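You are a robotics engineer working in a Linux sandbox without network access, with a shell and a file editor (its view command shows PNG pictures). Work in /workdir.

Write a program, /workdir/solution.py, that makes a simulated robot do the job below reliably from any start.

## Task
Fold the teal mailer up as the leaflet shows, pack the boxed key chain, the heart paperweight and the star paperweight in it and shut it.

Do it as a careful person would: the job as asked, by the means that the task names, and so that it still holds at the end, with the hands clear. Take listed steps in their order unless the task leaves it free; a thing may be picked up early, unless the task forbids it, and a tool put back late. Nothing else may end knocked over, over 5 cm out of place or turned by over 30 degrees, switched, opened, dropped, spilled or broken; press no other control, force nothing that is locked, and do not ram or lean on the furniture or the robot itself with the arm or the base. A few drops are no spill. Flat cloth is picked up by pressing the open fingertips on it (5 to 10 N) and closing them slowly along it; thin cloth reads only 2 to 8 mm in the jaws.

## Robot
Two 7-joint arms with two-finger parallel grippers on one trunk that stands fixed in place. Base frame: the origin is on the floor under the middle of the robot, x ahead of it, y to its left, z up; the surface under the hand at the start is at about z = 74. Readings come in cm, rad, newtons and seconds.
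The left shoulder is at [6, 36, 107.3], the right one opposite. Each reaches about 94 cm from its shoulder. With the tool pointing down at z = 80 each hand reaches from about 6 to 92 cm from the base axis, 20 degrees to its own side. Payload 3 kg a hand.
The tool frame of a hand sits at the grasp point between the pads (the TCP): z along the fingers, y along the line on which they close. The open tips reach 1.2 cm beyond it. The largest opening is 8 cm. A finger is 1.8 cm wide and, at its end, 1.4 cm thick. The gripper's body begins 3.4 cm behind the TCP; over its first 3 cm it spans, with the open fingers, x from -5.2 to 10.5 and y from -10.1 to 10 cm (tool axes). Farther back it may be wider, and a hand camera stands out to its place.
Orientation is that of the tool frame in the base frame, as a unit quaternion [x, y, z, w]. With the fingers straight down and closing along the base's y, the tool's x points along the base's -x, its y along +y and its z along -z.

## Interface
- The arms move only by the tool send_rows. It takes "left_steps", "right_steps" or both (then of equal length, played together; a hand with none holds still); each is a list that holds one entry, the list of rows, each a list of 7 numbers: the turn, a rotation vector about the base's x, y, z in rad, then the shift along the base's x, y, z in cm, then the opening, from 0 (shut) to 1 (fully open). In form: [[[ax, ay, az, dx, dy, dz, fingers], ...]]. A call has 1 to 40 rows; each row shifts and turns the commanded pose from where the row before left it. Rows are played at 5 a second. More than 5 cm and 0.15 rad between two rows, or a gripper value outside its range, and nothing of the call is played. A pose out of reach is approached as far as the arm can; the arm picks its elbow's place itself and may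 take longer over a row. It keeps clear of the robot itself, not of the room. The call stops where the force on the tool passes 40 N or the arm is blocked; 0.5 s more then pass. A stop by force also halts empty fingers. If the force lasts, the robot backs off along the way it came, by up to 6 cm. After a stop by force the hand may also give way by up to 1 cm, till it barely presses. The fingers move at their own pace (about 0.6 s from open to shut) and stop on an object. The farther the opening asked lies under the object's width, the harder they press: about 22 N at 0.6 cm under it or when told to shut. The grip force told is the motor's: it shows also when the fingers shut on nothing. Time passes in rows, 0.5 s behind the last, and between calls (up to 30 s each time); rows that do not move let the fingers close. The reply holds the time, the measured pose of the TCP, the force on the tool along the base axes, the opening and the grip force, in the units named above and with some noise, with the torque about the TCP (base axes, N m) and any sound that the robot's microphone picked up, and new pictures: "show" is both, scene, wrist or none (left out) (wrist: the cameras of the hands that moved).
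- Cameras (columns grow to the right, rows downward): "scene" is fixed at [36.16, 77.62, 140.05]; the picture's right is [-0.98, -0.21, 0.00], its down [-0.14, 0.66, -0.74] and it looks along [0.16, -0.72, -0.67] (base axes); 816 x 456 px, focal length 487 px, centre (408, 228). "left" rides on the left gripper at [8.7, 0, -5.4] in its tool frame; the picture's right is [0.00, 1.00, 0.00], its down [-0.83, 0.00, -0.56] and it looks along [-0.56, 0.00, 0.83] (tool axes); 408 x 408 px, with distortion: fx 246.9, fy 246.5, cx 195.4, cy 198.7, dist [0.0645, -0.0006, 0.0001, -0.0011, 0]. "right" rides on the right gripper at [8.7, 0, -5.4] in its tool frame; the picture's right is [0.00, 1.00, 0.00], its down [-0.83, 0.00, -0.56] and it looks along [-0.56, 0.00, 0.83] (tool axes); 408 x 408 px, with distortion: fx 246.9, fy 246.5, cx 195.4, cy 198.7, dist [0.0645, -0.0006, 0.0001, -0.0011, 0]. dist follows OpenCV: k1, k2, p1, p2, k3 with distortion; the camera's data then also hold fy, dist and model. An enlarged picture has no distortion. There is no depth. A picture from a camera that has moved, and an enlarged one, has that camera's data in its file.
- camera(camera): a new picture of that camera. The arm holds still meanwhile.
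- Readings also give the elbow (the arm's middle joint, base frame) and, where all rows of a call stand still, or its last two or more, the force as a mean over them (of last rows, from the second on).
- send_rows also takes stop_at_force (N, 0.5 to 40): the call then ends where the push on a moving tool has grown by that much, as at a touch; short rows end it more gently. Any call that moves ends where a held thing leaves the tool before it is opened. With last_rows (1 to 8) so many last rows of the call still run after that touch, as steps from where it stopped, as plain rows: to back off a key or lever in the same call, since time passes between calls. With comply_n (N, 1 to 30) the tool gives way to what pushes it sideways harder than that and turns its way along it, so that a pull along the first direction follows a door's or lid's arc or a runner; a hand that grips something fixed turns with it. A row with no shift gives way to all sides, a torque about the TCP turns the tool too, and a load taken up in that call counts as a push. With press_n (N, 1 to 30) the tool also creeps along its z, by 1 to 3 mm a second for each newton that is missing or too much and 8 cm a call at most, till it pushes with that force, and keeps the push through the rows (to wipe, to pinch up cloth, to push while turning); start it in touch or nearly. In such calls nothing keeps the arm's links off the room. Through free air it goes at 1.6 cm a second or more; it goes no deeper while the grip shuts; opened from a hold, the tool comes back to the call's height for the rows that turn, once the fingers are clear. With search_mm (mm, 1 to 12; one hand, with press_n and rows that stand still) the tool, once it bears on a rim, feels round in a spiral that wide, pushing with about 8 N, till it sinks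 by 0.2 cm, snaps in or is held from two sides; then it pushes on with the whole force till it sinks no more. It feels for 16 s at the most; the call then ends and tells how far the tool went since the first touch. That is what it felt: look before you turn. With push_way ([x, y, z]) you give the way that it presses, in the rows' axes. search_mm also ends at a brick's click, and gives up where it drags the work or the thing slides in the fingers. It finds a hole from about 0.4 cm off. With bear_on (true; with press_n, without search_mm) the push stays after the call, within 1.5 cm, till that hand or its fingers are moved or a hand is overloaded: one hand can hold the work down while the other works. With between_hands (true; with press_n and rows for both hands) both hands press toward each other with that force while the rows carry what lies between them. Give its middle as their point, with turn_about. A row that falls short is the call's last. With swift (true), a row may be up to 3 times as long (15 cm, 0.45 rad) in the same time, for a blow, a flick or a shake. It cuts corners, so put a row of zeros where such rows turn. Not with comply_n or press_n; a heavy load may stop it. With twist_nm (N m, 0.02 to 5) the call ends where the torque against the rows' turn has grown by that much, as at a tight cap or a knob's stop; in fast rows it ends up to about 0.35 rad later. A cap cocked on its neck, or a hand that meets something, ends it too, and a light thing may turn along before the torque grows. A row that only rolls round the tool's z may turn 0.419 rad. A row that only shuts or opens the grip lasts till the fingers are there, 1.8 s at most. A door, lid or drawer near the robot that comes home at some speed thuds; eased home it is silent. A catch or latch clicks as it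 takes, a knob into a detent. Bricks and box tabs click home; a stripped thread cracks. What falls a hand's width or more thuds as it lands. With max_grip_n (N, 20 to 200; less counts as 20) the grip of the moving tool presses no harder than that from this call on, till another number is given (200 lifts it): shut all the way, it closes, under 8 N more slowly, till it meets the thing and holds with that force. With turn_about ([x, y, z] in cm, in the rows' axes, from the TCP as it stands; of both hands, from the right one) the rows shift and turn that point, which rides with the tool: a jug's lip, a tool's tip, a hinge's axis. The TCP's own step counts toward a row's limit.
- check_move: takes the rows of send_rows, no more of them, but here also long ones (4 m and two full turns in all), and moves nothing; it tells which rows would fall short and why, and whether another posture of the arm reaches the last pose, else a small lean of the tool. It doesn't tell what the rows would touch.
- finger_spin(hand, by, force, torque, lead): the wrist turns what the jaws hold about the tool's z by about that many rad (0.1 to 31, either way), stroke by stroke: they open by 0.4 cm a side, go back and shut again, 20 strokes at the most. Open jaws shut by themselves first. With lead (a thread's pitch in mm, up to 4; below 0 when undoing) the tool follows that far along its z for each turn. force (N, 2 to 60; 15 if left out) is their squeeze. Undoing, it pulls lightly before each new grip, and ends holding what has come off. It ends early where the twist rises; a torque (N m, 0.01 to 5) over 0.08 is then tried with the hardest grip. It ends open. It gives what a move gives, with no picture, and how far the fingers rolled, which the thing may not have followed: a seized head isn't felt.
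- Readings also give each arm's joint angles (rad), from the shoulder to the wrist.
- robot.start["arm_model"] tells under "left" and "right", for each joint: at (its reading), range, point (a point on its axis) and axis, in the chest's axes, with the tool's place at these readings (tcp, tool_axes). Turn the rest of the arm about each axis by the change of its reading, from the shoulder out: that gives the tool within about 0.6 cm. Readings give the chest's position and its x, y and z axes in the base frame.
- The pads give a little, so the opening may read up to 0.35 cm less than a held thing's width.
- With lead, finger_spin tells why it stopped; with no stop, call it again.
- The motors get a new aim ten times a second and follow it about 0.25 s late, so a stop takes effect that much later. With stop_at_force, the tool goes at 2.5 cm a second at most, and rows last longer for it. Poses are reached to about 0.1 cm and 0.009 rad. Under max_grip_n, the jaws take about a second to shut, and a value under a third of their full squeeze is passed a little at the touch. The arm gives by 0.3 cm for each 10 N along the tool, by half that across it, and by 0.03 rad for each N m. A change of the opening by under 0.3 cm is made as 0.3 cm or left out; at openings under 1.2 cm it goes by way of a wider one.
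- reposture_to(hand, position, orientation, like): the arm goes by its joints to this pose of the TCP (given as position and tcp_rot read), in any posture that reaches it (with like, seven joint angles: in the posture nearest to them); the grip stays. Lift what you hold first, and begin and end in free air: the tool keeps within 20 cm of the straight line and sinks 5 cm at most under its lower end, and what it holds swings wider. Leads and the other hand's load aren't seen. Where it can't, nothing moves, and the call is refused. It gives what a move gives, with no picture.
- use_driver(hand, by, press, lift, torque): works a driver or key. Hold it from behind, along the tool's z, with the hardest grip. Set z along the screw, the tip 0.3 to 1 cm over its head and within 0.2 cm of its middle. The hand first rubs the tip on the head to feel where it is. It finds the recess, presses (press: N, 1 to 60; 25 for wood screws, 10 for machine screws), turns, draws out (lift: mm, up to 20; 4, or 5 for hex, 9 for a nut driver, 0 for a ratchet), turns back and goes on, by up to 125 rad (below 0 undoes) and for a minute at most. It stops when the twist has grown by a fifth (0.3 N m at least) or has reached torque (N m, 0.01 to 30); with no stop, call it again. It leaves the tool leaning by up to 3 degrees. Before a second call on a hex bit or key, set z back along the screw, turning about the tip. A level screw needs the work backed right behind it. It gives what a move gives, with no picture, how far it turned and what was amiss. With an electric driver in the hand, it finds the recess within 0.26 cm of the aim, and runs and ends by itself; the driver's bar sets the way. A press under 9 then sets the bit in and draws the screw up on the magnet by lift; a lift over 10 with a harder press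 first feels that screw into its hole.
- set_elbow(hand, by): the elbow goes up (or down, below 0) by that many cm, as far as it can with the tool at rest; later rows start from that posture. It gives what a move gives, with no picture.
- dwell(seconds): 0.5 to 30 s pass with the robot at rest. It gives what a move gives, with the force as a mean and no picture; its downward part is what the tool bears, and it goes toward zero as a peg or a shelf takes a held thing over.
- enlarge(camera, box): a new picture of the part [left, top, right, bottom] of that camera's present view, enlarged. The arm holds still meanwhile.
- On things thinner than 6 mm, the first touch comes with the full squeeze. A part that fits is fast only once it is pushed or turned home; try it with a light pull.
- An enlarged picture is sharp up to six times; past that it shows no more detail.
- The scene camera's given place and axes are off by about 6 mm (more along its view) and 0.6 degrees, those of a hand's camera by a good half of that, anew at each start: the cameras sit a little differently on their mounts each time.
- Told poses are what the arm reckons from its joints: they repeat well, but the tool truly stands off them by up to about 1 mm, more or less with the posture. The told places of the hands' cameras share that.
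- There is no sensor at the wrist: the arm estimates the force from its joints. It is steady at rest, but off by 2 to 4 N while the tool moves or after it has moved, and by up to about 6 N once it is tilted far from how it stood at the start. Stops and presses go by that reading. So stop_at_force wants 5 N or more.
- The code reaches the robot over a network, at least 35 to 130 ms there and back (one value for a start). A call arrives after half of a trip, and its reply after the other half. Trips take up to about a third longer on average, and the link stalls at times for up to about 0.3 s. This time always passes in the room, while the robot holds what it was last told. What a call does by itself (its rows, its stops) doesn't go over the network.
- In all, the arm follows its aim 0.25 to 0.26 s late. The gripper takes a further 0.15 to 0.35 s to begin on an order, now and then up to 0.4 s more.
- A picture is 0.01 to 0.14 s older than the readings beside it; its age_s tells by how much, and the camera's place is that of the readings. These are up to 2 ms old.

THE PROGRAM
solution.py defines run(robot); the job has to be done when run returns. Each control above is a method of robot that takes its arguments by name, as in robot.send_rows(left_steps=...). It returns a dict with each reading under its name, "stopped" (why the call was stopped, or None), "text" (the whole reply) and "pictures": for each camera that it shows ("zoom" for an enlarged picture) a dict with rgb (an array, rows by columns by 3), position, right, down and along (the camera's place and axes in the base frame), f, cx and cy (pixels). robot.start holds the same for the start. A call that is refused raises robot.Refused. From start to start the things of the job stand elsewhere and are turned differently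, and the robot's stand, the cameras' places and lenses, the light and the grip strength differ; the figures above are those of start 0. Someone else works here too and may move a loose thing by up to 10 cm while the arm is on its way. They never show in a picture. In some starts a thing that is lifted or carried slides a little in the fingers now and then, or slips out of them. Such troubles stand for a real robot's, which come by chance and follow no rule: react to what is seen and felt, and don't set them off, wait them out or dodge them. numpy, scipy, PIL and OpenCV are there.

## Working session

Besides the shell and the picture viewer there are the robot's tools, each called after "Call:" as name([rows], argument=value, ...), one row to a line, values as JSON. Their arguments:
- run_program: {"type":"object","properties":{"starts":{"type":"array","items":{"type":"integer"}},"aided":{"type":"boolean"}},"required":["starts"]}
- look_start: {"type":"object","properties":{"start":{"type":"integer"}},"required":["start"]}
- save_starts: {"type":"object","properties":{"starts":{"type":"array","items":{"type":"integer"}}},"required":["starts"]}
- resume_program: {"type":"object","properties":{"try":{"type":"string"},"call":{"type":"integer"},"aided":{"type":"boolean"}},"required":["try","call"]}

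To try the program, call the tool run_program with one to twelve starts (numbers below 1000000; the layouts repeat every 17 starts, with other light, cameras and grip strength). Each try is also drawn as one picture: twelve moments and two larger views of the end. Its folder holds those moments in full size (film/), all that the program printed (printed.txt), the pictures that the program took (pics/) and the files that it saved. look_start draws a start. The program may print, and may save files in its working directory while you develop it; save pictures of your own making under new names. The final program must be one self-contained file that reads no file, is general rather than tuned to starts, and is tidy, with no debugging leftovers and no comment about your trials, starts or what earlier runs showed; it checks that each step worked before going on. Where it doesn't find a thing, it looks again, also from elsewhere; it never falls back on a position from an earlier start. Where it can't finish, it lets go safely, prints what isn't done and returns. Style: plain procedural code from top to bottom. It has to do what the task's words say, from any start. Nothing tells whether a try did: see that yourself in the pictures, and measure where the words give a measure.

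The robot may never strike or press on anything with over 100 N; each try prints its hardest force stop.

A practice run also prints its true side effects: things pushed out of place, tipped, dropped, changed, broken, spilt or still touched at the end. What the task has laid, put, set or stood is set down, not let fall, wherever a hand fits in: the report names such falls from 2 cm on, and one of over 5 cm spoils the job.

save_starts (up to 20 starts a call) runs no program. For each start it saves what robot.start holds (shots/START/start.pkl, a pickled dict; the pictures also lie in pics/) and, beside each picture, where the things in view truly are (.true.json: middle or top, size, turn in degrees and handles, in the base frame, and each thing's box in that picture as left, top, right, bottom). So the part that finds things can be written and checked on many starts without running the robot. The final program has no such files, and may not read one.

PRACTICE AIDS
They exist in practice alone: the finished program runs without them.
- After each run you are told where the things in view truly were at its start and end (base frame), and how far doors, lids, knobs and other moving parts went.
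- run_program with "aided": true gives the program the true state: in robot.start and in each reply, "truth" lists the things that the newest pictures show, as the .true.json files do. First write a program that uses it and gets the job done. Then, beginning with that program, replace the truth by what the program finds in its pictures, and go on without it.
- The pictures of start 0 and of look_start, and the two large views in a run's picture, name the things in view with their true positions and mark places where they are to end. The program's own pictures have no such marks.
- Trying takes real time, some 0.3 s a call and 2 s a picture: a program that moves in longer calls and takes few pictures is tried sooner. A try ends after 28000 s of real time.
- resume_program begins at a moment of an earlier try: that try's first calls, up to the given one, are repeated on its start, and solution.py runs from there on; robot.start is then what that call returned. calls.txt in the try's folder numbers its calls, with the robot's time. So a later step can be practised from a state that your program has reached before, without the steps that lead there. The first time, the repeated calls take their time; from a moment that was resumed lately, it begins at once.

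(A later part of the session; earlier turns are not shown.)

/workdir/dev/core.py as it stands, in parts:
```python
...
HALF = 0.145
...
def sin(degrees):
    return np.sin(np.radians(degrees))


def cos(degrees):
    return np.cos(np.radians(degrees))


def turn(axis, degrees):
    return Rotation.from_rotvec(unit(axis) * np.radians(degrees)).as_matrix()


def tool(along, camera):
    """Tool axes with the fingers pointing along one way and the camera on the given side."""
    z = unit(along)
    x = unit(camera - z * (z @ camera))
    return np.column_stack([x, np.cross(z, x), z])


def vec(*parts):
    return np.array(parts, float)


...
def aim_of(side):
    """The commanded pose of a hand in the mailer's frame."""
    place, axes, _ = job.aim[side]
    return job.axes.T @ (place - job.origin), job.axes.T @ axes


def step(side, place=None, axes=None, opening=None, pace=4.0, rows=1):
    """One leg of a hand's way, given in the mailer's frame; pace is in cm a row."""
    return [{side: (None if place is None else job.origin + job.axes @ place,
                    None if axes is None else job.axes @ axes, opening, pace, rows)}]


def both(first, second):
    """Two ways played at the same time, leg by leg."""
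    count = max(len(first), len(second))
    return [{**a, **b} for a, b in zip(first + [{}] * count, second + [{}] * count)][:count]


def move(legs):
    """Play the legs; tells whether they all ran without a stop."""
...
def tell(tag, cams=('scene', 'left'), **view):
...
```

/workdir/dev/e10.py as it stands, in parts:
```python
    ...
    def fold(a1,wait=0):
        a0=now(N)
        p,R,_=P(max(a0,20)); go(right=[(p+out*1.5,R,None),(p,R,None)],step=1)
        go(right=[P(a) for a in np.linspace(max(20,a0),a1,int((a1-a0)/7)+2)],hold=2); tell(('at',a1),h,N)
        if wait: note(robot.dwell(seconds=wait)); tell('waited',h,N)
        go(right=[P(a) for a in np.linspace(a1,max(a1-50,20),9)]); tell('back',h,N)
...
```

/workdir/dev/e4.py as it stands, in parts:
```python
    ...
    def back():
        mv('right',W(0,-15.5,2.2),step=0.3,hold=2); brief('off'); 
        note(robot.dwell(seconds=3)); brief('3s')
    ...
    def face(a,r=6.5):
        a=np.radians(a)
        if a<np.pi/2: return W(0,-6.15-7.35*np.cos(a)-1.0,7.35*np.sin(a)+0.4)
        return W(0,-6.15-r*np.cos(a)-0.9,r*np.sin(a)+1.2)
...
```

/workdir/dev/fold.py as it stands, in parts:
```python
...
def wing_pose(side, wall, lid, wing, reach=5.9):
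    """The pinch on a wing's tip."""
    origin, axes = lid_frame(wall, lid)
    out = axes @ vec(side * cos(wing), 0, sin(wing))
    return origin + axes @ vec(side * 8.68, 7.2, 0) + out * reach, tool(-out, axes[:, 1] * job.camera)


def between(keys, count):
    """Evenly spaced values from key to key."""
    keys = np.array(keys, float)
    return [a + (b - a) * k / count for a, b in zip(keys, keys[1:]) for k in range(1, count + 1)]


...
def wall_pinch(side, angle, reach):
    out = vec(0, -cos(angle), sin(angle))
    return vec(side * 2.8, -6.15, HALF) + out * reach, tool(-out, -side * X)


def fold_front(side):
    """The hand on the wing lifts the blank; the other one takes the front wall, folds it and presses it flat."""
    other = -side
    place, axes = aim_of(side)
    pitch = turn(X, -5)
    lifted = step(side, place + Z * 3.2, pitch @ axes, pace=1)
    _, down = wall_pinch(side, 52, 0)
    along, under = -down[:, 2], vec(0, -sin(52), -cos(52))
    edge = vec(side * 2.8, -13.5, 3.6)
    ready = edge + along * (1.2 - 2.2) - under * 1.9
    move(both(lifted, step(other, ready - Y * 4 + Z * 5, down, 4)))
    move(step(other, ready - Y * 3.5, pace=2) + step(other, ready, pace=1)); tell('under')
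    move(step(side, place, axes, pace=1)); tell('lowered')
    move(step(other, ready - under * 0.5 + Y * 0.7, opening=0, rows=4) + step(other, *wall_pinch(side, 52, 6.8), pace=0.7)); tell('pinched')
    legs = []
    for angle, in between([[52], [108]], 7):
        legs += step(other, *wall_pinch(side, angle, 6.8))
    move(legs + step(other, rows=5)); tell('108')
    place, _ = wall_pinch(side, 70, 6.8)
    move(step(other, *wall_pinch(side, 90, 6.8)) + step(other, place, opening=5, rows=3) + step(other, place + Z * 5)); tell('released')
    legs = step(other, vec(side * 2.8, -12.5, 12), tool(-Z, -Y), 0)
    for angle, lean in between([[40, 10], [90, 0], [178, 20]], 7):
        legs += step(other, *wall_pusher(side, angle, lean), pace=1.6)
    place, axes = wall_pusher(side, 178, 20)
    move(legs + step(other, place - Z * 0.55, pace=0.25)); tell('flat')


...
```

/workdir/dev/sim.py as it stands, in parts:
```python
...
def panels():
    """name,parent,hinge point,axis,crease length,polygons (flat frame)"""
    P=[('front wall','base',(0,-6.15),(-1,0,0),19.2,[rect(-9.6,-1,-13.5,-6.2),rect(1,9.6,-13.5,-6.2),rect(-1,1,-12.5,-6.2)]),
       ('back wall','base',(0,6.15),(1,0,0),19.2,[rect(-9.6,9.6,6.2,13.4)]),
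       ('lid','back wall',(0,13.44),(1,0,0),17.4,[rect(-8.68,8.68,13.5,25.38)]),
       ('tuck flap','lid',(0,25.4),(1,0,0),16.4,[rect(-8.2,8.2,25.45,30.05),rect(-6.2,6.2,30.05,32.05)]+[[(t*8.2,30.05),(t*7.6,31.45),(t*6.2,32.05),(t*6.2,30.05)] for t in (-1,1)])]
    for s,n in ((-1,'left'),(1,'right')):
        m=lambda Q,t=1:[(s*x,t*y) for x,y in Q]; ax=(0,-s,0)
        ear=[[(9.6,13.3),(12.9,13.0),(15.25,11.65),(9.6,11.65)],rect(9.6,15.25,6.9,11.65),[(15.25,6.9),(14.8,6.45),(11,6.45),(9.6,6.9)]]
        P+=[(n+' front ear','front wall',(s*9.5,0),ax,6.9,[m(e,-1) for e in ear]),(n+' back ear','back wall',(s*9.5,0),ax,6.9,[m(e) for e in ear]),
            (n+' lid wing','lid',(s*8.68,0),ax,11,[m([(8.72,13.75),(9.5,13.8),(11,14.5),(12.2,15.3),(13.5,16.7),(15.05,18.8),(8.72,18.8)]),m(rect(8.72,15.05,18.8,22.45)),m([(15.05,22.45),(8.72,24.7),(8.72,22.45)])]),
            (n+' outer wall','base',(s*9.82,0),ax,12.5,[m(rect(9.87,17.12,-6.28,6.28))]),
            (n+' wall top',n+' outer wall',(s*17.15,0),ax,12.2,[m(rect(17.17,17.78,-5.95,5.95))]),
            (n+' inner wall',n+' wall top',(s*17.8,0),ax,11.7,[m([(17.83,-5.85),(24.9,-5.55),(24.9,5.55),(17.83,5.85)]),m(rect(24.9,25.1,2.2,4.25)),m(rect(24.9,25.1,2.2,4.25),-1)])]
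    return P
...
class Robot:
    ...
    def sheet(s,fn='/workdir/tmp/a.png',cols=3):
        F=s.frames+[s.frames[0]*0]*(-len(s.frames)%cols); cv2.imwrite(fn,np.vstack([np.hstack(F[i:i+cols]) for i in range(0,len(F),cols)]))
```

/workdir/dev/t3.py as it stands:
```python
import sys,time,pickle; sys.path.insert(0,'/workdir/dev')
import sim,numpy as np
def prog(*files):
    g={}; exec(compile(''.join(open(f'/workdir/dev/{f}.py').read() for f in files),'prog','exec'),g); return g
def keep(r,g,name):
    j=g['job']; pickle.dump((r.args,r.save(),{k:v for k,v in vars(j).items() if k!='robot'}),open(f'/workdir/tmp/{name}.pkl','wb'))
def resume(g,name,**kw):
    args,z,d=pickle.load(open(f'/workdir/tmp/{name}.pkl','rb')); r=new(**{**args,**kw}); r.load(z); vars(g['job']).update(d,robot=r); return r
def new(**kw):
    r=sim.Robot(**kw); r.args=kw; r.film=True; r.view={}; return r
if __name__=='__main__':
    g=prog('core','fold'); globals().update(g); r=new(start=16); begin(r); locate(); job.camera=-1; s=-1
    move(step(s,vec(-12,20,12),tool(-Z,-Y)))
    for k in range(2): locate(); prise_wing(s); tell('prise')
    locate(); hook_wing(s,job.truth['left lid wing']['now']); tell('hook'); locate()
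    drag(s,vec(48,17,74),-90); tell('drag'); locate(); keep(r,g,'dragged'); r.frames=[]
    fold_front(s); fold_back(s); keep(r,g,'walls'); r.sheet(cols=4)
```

Call:
run_program(starts=[16,11], aided=true)

```text
start 16: the program ran to its end; ended at 79 s after 63 calls; force stops 1, the hardest at 44 N; side effects: none; picture: runs/031_start16/film.png
truly, at the start (base frame, cm): teal mailer middle [47.7, 18.1, 74.1], turned -97.0 degrees; boxed key chain middle [43.9, -17.2, 74.8], turned -28.0 degrees; teal mailer inside top [48.1, 18.1, 74.3], turned -97.0 degrees; heart paperweight middle [59.8, -3.9, 74.8], turned 58.0 degrees; star paperweight middle [68.2, -5.8, 74.8], turned -126.0 degrees; teal mailer left back ear middle [58.7, 29.2, 74.1], turned to 0.0 degrees (shut 90.0, open 0.0); teal mailer back wall middle [57.4, 17.0, 74.1], turned to -0.0 degrees (shut 90.0, open 0.0); teal mailer left lid wing middle [68.3, 27.2, 74.1], turned to 0.0 degrees (shut 90.0, open 0.0); teal mailer left outer wall middle [49.2, 31.5, 74.1], turned to 0.0 degrees (shut 90.0, open 0.0); teal mailer lid middle [67.0, 15.8, 74.1], turned to -0.0 degrees (shut 90.0, open 0.0); teal mailer left wall top middle [49.7, 35.5, 74.1], turned to 0.0 degrees (shut 90.0, open 0.0); teal mailer left inner wall middle [50.2, 39.4, 74.1], turned to 0.0 degrees (shut 90.0, open 0.0); teal mailer tuck flap middle [76.2, 14.7, 74.1], turned to -0.0 degrees (shut 90.0, open 0.0); teal mailer left front ear middle [39.5, 31.4, 74.1], turned to -0.0 degrees (shut 90.0, open 0.0); teal mailer right back ear middle [55.8, 4.8, 74.1], turned to 0.0 degrees (shut 90.0, open 0.0); teal mailer right lid wing middle [65.6, 4.5, 74.1], turned to 0.0 degrees (shut 90.0, open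 0.0)
truly, at the end (base frame, cm): teal mailer middle [43.5, 13.8, 74.1], turned -83.0 degrees; teal mailer inside top [43.9, 13.9, 74.3], turned -83.0 degrees; heart paperweight middle [59.8, -3.9, 74.8], turned 58.0 degrees; star paperweight middle [68.2, -5.8, 74.8], turned -126.0 degrees; teal mailer front wall middle [37.0, 13.0, 77.7], turned to 82.8 degrees (shut 90.0, open 0.0); teal mailer right front ear middle [38.5, 0.8, 77.6], turned to -0.4 degrees (shut 90.0, open 0.0); teal mailer right outer wall middle [45.2, 0.4, 74.2], turned to 0.1 degrees (shut 90.0, open 0.0); teal mailer left lid wing middle [57.7, 26.6, 83.7], turned to 32.8 degrees (shut 90.0, open 0.0); teal mailer right wall top middle [45.6, -3.6, 74.2], turned to 0.4 degrees (shut 90.0, open 0.0); teal mailer left front ear middle [35.5, 25.2, 77.6], turned to -0.4 degrees (shut 90.0, open 0.0); teal mailer back wall middle [52.4, 14.9, 76.5], turned to 40.5 degrees (shut 90.0, open 0.0); teal mailer right back ear middle [53.8, 2.7, 76.5], turned to 0.5 degrees (shut 90.0, open 0.0); teal mailer right inner wall middle [46.1, -7.5, 74.2], turned to 0.4 degrees (shut 90.0, open 0.0); teal mailer left back ear middle [50.8, 27.0, 76.5], turned to 0.6 degrees (shut 90.0, open 0.0); teal mailer left outer wall middle [41.9, 27.2, 74.2], turned to 0.2 degrees (shut 90.0, open 0.0); teal mailer left inner wall middle [41.0, 35.1, 74.2], turned to -0.1 degrees (shut 90.0, open 0.0)
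truly, parts that move: teal mailer left back ear turns from 90 (shut) to 0 (open) degrees: 0 at the start, 0 to 0.7 on the way, 0.6 at the end; teal mailer back wall turns from 90 (shut) to 0 (open) degrees: -0 at the start, -0.9 to 99.6 on the way, 40.5 at the end; teal mailer left lid wing turns from 90 (shut) to 0 (open) degrees: 0 at the start, 0 to 65.5 on the way, 32.8 at the end; teal mailer left outer wall turns from 90 (shut) to 0 (open) degrees: 0 at the start, -0.2 to 0.6 on the way, 0.2 at the end; teal mailer lid turns from 90 (shut) to 0 (open) degrees: -0 at the start, -60.8 to 32 on the way, -3 at the end; teal mailer left wall top turns from 90 (shut) to 0 (open) degrees: 0 at the start, 0 to 0.1 on the way, -0 at the end; teal mailer left inner wall turns from 90 (shut) to 0 (open) degrees: 0 at the start, -0.1 to 0 on the way, -0.1 at the end; teal mailer tuck flap turns from 90 (shut) to 0 (open) degrees: -0 at the start, -0 to 1 on the way, 0.9 at the end
  2 over: d 0.0,0.0,0.1 0/0 |  | L 1,-1,2 w7.99 R 1,-1,-0 w7.99 
 14 prise: d 0.6,-0.2,0.2 -1/0 | lw13 | L -2,-2,1 w7.29 R 1,-0,-1 w7.99 
 28 prise: d 0.5,-0.1,0.2 -1/0 | lw23 | L -3,-2,0 w7.29 R -0,0,-0 w7.99 
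 34 hook: d 0.0,-0.1,0.2 0/0 | lw64 | L 1,-0,-0 w0.23 R 1,-0,0 w7.99 
 36 drag: d -0.0,0.0,0.2 0/0 |  | L 0,-0,0 w0.23 R 1,-0,0 w7.99 
 42 under: d -0.4,-0.5,3.3 -1/8 | lw56 lid-3 ro2 | L 0,-0,-0 w0.23 R 1,-0,-1 w4.00 
 44 lowered: d 0.0,0.1,1.5 0/7 | B3 lw64 lid4 ro0 | L -0,1,1 w0.23 R 1,-1,-2 w4.01 
 46 pinched: d 0.1,-0.2,0.8 0/4 | lid0 F45 | L 1,-4,1 w0.23 R 1,4,-2 w0.25 
 49 108: d 0.0,0.2,0.6 0/4 | F104 | L -0,2,0 w0.23 R 0,-4,1 w0.25 
 51 released: d 0.0,0.0,0.2 0/0 | B0 F54 | L 0,-0,-0 w0.23 R 1,-0,-0 w4.97 
stopped: stopped in row 30 (right hand): the force on the tool passed its limit at 44 N (the readings are from after the stop); the commanded pose is now the measured one
 58 flat: d 0.1,1.3,0.1 2/0 | lid4 lfe-8 F140 | L -0,3,4 w0.23 R 6,-4,8 w0.32 
 61 70: d 0.3,1.0,0.2 3/0 | B69 lw35 lid0 lfe-12 F142 | L -5,4,5 w0.27 R 3,-5,4 w0.00 
 64 100: d 0.4,1.1,0.1 4/0 | B100 lw38 lid-61 | L -7,4,12 w0.23 R 6,-3,4 w0.00 
 67 left: d 1.5,-3.0,0.4 6/1 | B62 lw36 lid-25 lfe-0 F83 | L -0,2,1 w0.23 R -1,-0,-2 w0.00 
 70 162: d 2.2,-11.7,2.5 7/22 | B40 lw39 lid32 | L 0,3,4 w0.23 R -0,-1,-1 w0.00 
 76 90: d 2.0,-3.9,2.5 9/7 | lw21 lid-6 | L 0,1,1 w0.23 R 1,-1,0 w0.00 
 79 free: d 1.8,-3.5,0.1 7/0 | lw33 lid-3 | L 1,1,-1 w3.02 R -0,-1,-1 w0.00

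start 11: the program ran to its end; ended at 82 s after 63 calls; force stops 1, the hardest at 49 N; side effects: none; picture: runs/031_start11/film.png
truly, at the start (base frame, cm): teal mailer middle [42.7, 18.2, 74.1], turned -76.0 degrees; boxed key chain middle [35.8, -18.5, 74.8], turned -121.0 degrees; teal mailer inside top [43.0, 18.3, 74.3], turned -76.0 degrees; heart paperweight middle [55.7, -13.5, 74.8], turned 141.0 degrees; star paperweight middle [60.6, -2.8, 74.8], turned -102.0 degrees; teal mailer back wall middle [52.2, 20.5, 74.1], turned to -0.0 degrees (shut 90.0, open 0.0); teal mailer left back ear middle [49.2, 32.4, 74.1], turned to 0.0 degrees (shut 90.0, open 0.0); teal mailer left outer wall middle [39.5, 31.4, 74.1], turned to 0.0 degrees (shut 90.0, open 0.0); teal mailer left wall top middle [38.6, 35.2, 74.1], turned to 0.0 degrees (shut 90.0, open 0.0); teal mailer lid middle [61.6, 22.8, 74.1], turned to -0.0 degrees (shut 90.0, open 0.0); teal mailer left lid wing middle [58.9, 33.9, 74.1], turned to 0.0 degrees (shut 90.0, open 0.0); teal mailer front wall middle [33.2, 15.9, 74.1], turned to 0.0 degrees (shut 90.0, open 0.0); teal mailer left front ear middle [30.4, 27.9, 74.1], turned to -0.0 degrees (shut 90.0, open 0.0); teal mailer left inner wall middle [37.6, 39.0, 74.1], turned to 0.0 degrees (shut 90.0, open 0.0); teal mailer right back ear middle [54.9, 8.6, 74.1], turned to 0.0 degrees (shut 90.0, open 0.0); teal mailer right outer wall middle [45.8, 5.1, 74.1], turned to -0.0 degrees (shut 90.0, open 0.0)
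truly, at the end (base frame, cm): teal mailer middle [38.9, 18.0, 74.1], turned -83.0 degrees; boxed key chain middle [35.8, -18.5, 74.8], turned -121.0 degrees; teal mailer inside top [39.3, 18.0, 74.3], turned -83.0 degrees; heart paperweight middle [55.7, -13.5, 74.8], turned 141.0 degrees; star paperweight middle [60.6, -2.8, 74.8], turned -102.0 degrees; teal mailer front wall middle [32.3, 17.2, 77.7], turned to 82.0 degrees (shut 90.0, open 0.0); teal mailer right front ear middle [33.7, 5.0, 77.6], turned to -1.6 degrees (shut 90.0, open 0.0); teal mailer right outer wall middle [40.5, 4.6, 74.2], turned to 0.3 degrees (shut 90.0, open 0.0); teal mailer left lid wing middle [52.9, 30.8, 83.8], turned to 33.0 degrees (shut 90.0, open 0.0); teal mailer right wall top middle [41.0, 0.6, 74.2], turned to 0.5 degrees (shut 90.0, open 0.0); teal mailer left front ear middle [30.7, 29.3, 77.6], turned to -1.6 degrees (shut 90.0, open 0.0); teal mailer back wall middle [47.7, 19.1, 76.6], turned to 41.4 degrees (shut 90.0, open 0.0); teal mailer right back ear middle [49.1, 6.9, 76.5], turned to 1.0 degrees (shut 90.0, open 0.0); teal mailer right inner wall middle [41.5, -3.3, 74.3], turned to 0.5 degrees (shut 90.0, open 0.0); teal mailer left back ear middle [46.1, 31.2, 76.5], turned to 0.3 degrees (shut 90.0, open 0.0); teal mailer left outer wall middle [37.2, 31.4, 74.2], turned to 0.5 degrees (shut 90.0, open 0.0)
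truly, parts that move: teal mailer back wall turns from 90 (shut) to 0 (open) degrees: -0 at the start, -1.5 to 98.6 on the way, 41.4 at the end; teal mailer left back ear turns from 90 (shut) to 0 (open) degrees: 0 at the start, 0 to 0.4 on the way, 0.3 at the end; teal mailer left outer wall turns from 90 (shut) to 0 (open) degrees: 0 at the start, -0.6 to 0.5 on the way, 0.5 at the end; teal mailer left wall top turns from 90 (shut) to 0 (open) degrees: 0 at the start, 0 to 0.3 on the way, 0.3 at the end; teal mailer lid turns from 90 (shut) to 0 (open) degrees: -0 at the start, -58.8 to 27.9 on the way, -6.4 at the end; teal mailer left lid wing turns from 90 (shut) to 0 (open) degrees: 0 at the start, 0 to 65.7 on the way, 33 at the end; teal mailer front wall turns from 90 (shut) to 0 (open) degrees: 0 at the start, 0 to 142.8 on the way, 82 at the end; teal mailer left front ear turns from 90 (shut) to 0 (open) degrees: -0 at the start, -13.5 to -0 on the way, -1.6 at the end
  2 over: d 0.0,0.0,0.1 0/0 |  | L -0,0,-2 w8.00 R 0,-1,0 w8.00 
 15 prise: d 0.5,-0.1,0.2 -1/0 | lw14 | L 0,2,-4 w7.28 R -0,0,-0 w8.00 
 33 prise: d 0.7,-0.1,0.2 -1/0 | lw22 | L 1,2,-3 w7.30 R -1,1,0 w8.00 
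 39 hook: d -0.2,-0.1,0.5 0/2 | lw62 | L -2,-0,-1 w0.27 R -0,1,-0 w8.00 
 40 drag: d -0.0,-0.0,0.5 0/2 |  | L -3,-0,-1 w0.27 R -1,1,0 w8.00 
 46 under: d -0.4,-0.5,3.5 -1/9 | lid-3 lw56 ro2 | L -1,0,-2 w0.27 R -1,-1,-1 w4.01 
 48 lowered: d -0.1,0.1,1.6 0/7 | B3 lid4 lw63 ro0 | L -1,-0,1 w0.27 R -1,-1,-1 w4.01 
 50 pinched: d -0.0,-0.1,0.9 0/3 | lid-0 F46 | L -1,-3,-1 w0.27 R -3,2,-1 w0.25 
 53 108: d 0.0,0.2,0.8 0/3 | B5 F105 | L -1,3,-1 w0.27 R 1,-3,1 w0.25 
 55 released: d -0.1,0.0,0.5 0/2 | B-0 F54 | L -1,-1,-1 w0.27 R 0,-1,-1 w5.04 
stopped: stopped in row 30 (right hand): the force on the tool passed its limit at 49 N (the readings are from after the stop); the commanded pose is now the measured one
 62 flat: d -0.1,1.3,0.1 1/0 | B2 lid2 lw66 F140 lfe-6 | L -4,3,-2 w0.27 R -0,-2,7 w0.04 
 65 70: d 0.0,1.2,0.2 4/0 | B73 lid-3 lw33 F142 lfe-12 | L -5,5,-1 w0.29 R 1,-4,6 w0.00 
 68 100: d 0.0,1.1,0.1 5/0 | B99 lid-59 lw39 | L -7,7,-4 w0.27 R 1,-5,6 w0.00 
 71 left: d 0.9,-3.4,0.6 7/3 | B60 lid-24 lw35 F82 lfe-2 rfe-2 | L -3,1,-2 w0.27 R 1,0,1 w0.00 
 74 162: d 1.6,-12.3,1.9 7/17 | B38 lid28 lw39 | L -1,4,2 w0.27 R 1,0,1 w0.00 
 80 90: d 1.3,-4.1,2.7 9/7 | B41 lid-6 lw20 | L -3,1,-1 w0.27 R 1,0,1 w0.00 
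 82 free: d 1.1,-3.6,0.1 7/0 | lw33 | L -3,1,-2 w2.96 R 1,0,1 w0.00
```

```bash
cd /workdir; ls -l --time-style=full-iso runs/031*/printed.txt runs/031*/film.png; ls -l --time-style=full-iso runs/031*/pics | awk '{print $7,$9}' | sed -n '3p;20p;50p;70p;90p;120p'
```

```text
-rw-r--r-- 1 agent agent 1558145 1970-01-01 00:00:00.000000000 +0000 runs/031_start11/film.png
-rw-r--r-- 1 agent agent    1502 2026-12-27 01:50:46.405337344 +0000 runs/031_start11/printed.txt
-rw-r--r-- 1 agent agent 1510753 1970-01-01 00:00:00.000000000 +0000 runs/031_start16/film.png
-rw-r--r-- 1 agent agent    1472 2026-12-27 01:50:33.125336859 +0000 runs/031_start16/printed.txt
00:00:00.000000000 000_left.json
00:00:00.000000000 024_left.png
00:00:00.000000000 052_scene.png
00:00:00.000000000 068_scene.png
00:00:00.000000000 012_scene.json
00:00:00.000000000 045_left.json
```

```bash
cd /workdir
python3 - <<'EOF'
s=open('dev/sim.py').read()
s=s.replace("[(15.25,6.9),(14.8,6.45),(11,6.45),(9.6,6.9)]","[(15.25,6.9),(14.8,6.42),(9.6,6.42),(9.6,6.9)]")
open('dev/sim.py','w').write(s)
s=open('dev/fold.py').read()
i=s.index("def fold_front")
s=s[:i]+'''def crease_front(side):
    """The hand on the wing lifts the blank, so that the other one can take the front wall and fold it."""
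    other = -side
    place, axes = aim_of(side)
    lifted = step(side, place + Z * 2.4, turn(X, -4) @ axes, pace=1)
    _, down = wall_pinch(side, 52, 0)
    along, under = -down[:, 2], vec(0, -sin(52), -cos(52))
    ready = vec(side * 2.8, -13.5, 3.6) - along - under * 1.9
    move(both(lifted, step(other, ready - Y * 3.5 + Z * 5, down, 4)))
    move(step(other, ready - Y * 3, pace=2) + step(other, ready, pace=1) + step(side, place, axes, pace=1)); tell('lowered')
    move(step(other, ready - under * 0.5 + Y * 0.7, opening=0, rows=4) + step(other, *wall_pinch(side, 52, 6.5), pace=0.7)); tell('pinched')
    legs = []
    for angle, in between([[52], [84], [60]], 4):
        legs += step(other, *wall_pinch(side, angle, 6.5))
    place, _ = wall_pinch(side, 58, 6.5)
    move(legs + step(other, opening=4, rows=3) + step(other, place + vec(0, -1, 5))); tell('released')


def wall_pusher(side, angle):
    """Shut fingers against the front wall's outer face."""
    axes = turn(X, np.interp(angle, [30, 90], [12, 0])) @ tool(-Z, -Y)
    out, normal = vec(0, -cos(angle), sin(angle)), vec(0, -sin(angle), -cos(angle))
    corner = vec(-side * 2.6, -6.15, HALF) + (out * 7.35 + axes[:, 2] * 1.5 if angle < 90 else out * 5.85)
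    return corner + normal * HALF + axes[:, 0] * 0.9 - axes[:, 2] * 1.2, axes


def fold_walls(side):
    """Raise the back wall by the wing, and bend both walls well over so that they stay up. The lid is bent back."""
    other = -side

    def way(*keys):
        poses = [wing_pose(side, *key, 6.07) for key in between(keys, 5)]
        return sum((step(side, place - Z * 0.1, axes, pace=1.8) for place, axes in poses), [])

    hold = vec(other * 2.5, -2, 1.49)
    move(step(other, hold + Z * 8, tool(-Z, -Y), 6) + step(other, hold + Z * 1.2, pace=2.5) + step(other, hold - Z * 0.55, pace=0.35)); tell('hold')
    move(way((0, 0, 65), (35, 0, 50), (75, -3, 30))); tell('75')
    move(way((75, -3, 30), (95, -40, 30))); tell('95')
    move(way((95, -40, 30), (115, -72, 30), (138, -105, 30))); tell('138')
    legs = step(other, hold + Z * 0.5, pace=0.35) + step(other, hold + Z * 7, opening=0)
    legs += step(other, vec(other * 2.6, -14.5, 8.5), wall_pusher(side, 30)[1])
    for angle, in between([[20], [90], [137]], 6):
        legs += step(other, *wall_pusher(side, angle), pace=1.6)
    move(legs + step(other, rows=15)); tell('front')
    legs = []
    for angle, in between([[137], [70]], 5):
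        legs += step(other, *wall_pusher(side, angle), pace=2)
    move(legs + step(other, vec(other * 8, -11, 14))); tell('left')
    move(way((138, -105, 30), (112, -80, 20), (86, -55, 0))); tell('86')
    place, axes = aim_of(side)
    move(step(side, opening=3, rows=3) + step(side, place - axes[:, 2] * 4) + step(side, place + vec(side * 9, -4, 8))); tell('free')
'''
open('dev/fold.py','w').write(s)
EOF
cat > dev/t4.py <<'EOF'
from t3 import *
g=prog('core','fold'); globals().update(g); r=resume(g,'dragged',**eval('dict(%s)'%(sys.argv[1] if len(sys.argv)>1 else ''))); s=-1
crease_front(s); fold_walls(s); keep(r,g,'walls'); r.sheet(cols=4)
EOF
time python3 dev/t4.py
```

```text
 38 lowered: d -0.0,0.9,0.5 1/3 | F6 B3 lid3 | L -6,14,13 w0.27 R 2,-7,0 w4.12 [r trunk -1.1]
stopped: force 40 N in row 2
 39 pinched: d 0.1,1.2,0.2 1/0 | F1 B0 | L -0,0,0 w0.27 R 0,0,0 w-0.32 [r trunk 2.6]
 42 released: d 0.1,1.2,0.2 1/0 |  | L -0,0,0 w0.27 R 0,0,0 w4.00 
 47 hold: d 0.1,1.2,0.1 1/0 |  | L -0,0,0 w0.27 R 0,0,17 w6.00 
 50 75: d 0.1,1.2,0.1 1/0 | B77 lid-2 lw31 | L -5,2,-1 w0.27 R 0,-0,17 w6.00 
 52 95: d 0.1,1.2,0.1 1/0 | B94 lid-35 | L -5,3,4 w0.28 R 0,-0,17 w6.00 
 54 138: d 0.1,1.2,0.1 1/0 | B139 lid-102 lbe-31 rbe-29 | L -5,6,7 w0.27 R 0,-0,17 w6.00 
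 63 front: d 0.5,0.9,0.1 4/0 | B135 lid-100 lbe-23 lw27 rbe-22 | L -2,2,6 w0.27 R 0,0,0 w-0.32 [r trunk 2.7]
 65 left: d 0.5,0.9,0.1 4/0 |  | L -1,2,6 w0.27 R 0,0,0 w-0.32 
 68 86: d 0.8,0.5,0.2 3/1 | B82 lid-52 lbe-8 lw-1 rbe-8 | L -0,0,-0 w0.27 R 0,0,0 w-0.32 
 70 free: d 0.8,0.5,0.1 3/0 | B67 lid-54 lw26 | L 0,0,0 w3.00 R 0,0,0 w-0.32 
real	0m10.323s
user	0m10.322s
sys	0m0.080s
```

```bash
cd /workdir; ls dev; wc -l dev/*.py; cat dev/core.py
```

```text
core.py
e1.py
e10.py
e11.py
e12.py
e13.py
e14.py
e15.py
e16.py
e17.py
e2.py
e3.py
e4.py
e5.py
e6.py
e7.py
e8.py
e9.py
fold.py
layouts.py
lib.py
m1.py
mk.sh
ortho.py
sheet.py
sim.py
t1.py
t2.py
t3.py
t4.py
  147 dev/core.py
   22 dev/e1.py
   34 dev/e10.py
   38 dev/e11.py
   34 dev/e12.py
   18 dev/e13.py
   30 dev/e14.py
   19 dev/e15.py
   10 dev/e16.py
   10 dev/e17.py
   31 dev/e2.py
   28 dev/e3.py
   35 dev/e4.py
   34 dev/e5.py
   33 dev/e6.py
   25 dev/e7.py
   29 dev/e8.py
   27 dev/e9.py
  122 dev/fold.py
   24 dev/layouts.py
  173 dev/lib.py
   10 dev/m1.py
   16 dev/ortho.py
   18 dev/sheet.py
  211 dev/sim.py
    6 dev/t1.py
   24 dev/t2.py
   17 dev/t3.py
    3 dev/t4.py
 1228 total
from types import SimpleNamespace

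import cv2
import numpy as np
from scipy.spatial.transform import Rotation

HAND = {-1: 'left', 1: 'right'}
X, Y, Z = np.eye(3)
TABLE = 74.0
HALF = 0.145

job = SimpleNamespace()


class Failed(Exception):
    """A step did not work and cannot be made good."""


def unit(v):
    return np.asarray(v, float) / np.linalg.norm(v)


def sin(degrees):
    return np.sin(np.radians(degrees))


def cos(degrees):
    return np.cos(np.radians(degrees))


def turn(axis, degrees):
    return Rotation.from_rotvec(unit(axis) * np.radians(degrees)).as_matrix()


def tool(along, camera):
    """Tool axes with the fingers pointing along one way and the camera on the given side."""
    z = unit(along)
    x = unit(camera - z * (z @ camera))
    return np.column_stack([x, np.cross(z, x), z])


def vec(*parts):
    return np.array(parts, float)


def note(reply):
    job.reading.update(reply)
    return reply


def measured(side):
    name = HAND[side]
    return vec(*job.reading[name + '_position']), Rotation.from_quat(job.reading[name + '_tcp_rot']).as_matrix()


def width(side):
    return job.reading[HAND[side] + '_grip_width']


def aim_of(side):
    """The commanded pose of a hand in the mailer's frame."""
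    place, axes, _ = job.aim[side]
    return job.axes.T @ (place - job.origin), job.axes.T @ axes


def step(side, place=None, axes=None, opening=None, pace=4.0, rows=1):
    """One leg of a hand's way, given in the mailer's frame; pace is in cm a row."""
    return [{side: (None if place is None else job.origin + job.axes @ place,
                    None if axes is None else job.axes @ axes, opening, pace, rows)}]


def both(first, second):
    """Two ways played at the same time, leg by leg."""
    count = max(len(first), len(second))
    return [{**a, **b} for a, b in zip(first + [{}] * count, second + [{}] * count)][:count]


def move(legs):
    """Play the legs; tells whether they all ran without a stop."""
    sides = {side for leg in legs for side in leg}
    rows = {side: [] for side in sides}
    for leg in legs:
        change, count = {}, 1
        for side in sides:
            place, axes, opening = job.aim[side]
            to_place, to_axes, to_opening, pace, least = leg.get(side, (None, None, None, 1, 1))
            job.aim[side] = (place if to_place is None else to_place, axes if to_axes is None else to_axes,
                             opening if to_opening is None else to_opening)
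            spin, shift = Rotation.from_matrix(job.aim[side][1] @ axes.T).as_rotvec(), job.aim[side][0] - place
            change[side] = np.concatenate([spin, shift])
            count = max(count, least, int(np.ceil(max(np.linalg.norm(shift) / pace, np.linalg.norm(spin) / 0.145) - 1e-6)))
        for side in sides:
            rows[side] += [[*map(float, change[side] / count), float(np.clip(job.aim[side][2] / 8, 0, 1))]] * count
    total = len(rows[side])
    size = int(np.ceil(total / np.ceil(total / 40)))
    for first in range(0, total, size):
        reply = note(job.robot.send_rows(**{HAND[side] + '_steps': [rows[side][first:first + size]] for side in sides}))
        watch()
        if reply['stopped']:
            print('stopped:', reply['stopped'])
            for side in HAND:
                job.aim[side] = (*measured(side), job.aim[side][2])
            return False
    for side in sides:
        if np.linalg.norm(measured(side)[0] - job.aim[side][0]) > 1.7:
            print('the', HAND[side], 'hand fell short')
            job.aim[side] = (*measured(side), job.aim[side][2])
            return False
    return True


def begin(robot):
    job.robot, job.reading, job.truth = robot, dict(robot.start), {}
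    job.aim = {side: (*measured(side), 0 if width(side) < 1.2 and job.reading[HAND[side] + '_gripper_force'] > 15 else width(side)) for side in HAND}
    watch()


def watch():
    for t in job.reading.pop('truth', None) or []:
        job.truth[t['name'].replace('teal mailer ', '')] = t


def locate():
    m = job.truth['teal mailer']
    job.origin, job.axes = vec(*m['centre'][:2], TABLE), turn(Z, m['yaw'])


SHORT = {'front wall': 'F', 'back wall': 'B', 'lid': 'lid', 'tuck flap': 'tuck', 'front ear': 'fe', 'back ear': 'be', 'lid wing': 'w', 'outer wall': 'o', 'wall top': 't', 'inner wall': 'i'}


def tell(tag, cams=('scene', 'left'), **view):
    sim = type(job.robot).__module__ == 'sim'
    if not sim:
        for c in cams:
            note(job.robot.camera(camera=c)); watch()
    m = job.truth['teal mailer']
    d = job.axes.T @ (vec(*m['centre']) - job.origin)
    yaw = (m['yaw'] - np.degrees(np.arctan2(job.axes[1, 0], job.axes[0, 0])) + 180) % 360 - 180
    name = lambda n: SHORT.get(n) or n[0] + SHORT[n.split(' ', 1)[1]]
    now = {name(n): t['now'] for n, t in job.truth.items() if 'now' in t}
    old = getattr(job, 'told', {})
    ch = {n: a for n, a in now.items() if abs(a - old.get(n, 0)) > 1.5}
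    job.told = {**old, **ch}
    F = ' '.join('%s %s w%.2f' % (HAND[s][0].upper(), ','.join('%.0f' % f for f in job.axes.T @ job.reading[HAND[s] + '_ft_force']), width(s)) for s in HAND)
    print('%3.0f %s: d %.1f,%.1f,%.1f %.0f/%d |' % (job.reading['time_s'], tag, *d, yaw, m['tilt']), ' '.join('%s%.0f' % x for x in ch.items()), '|', F, job.robot.report() if sim else '')
    if sim and getattr(job.robot, 'film', False):
        job.robot.snap(tag, **{**job.robot.view, **view})
```

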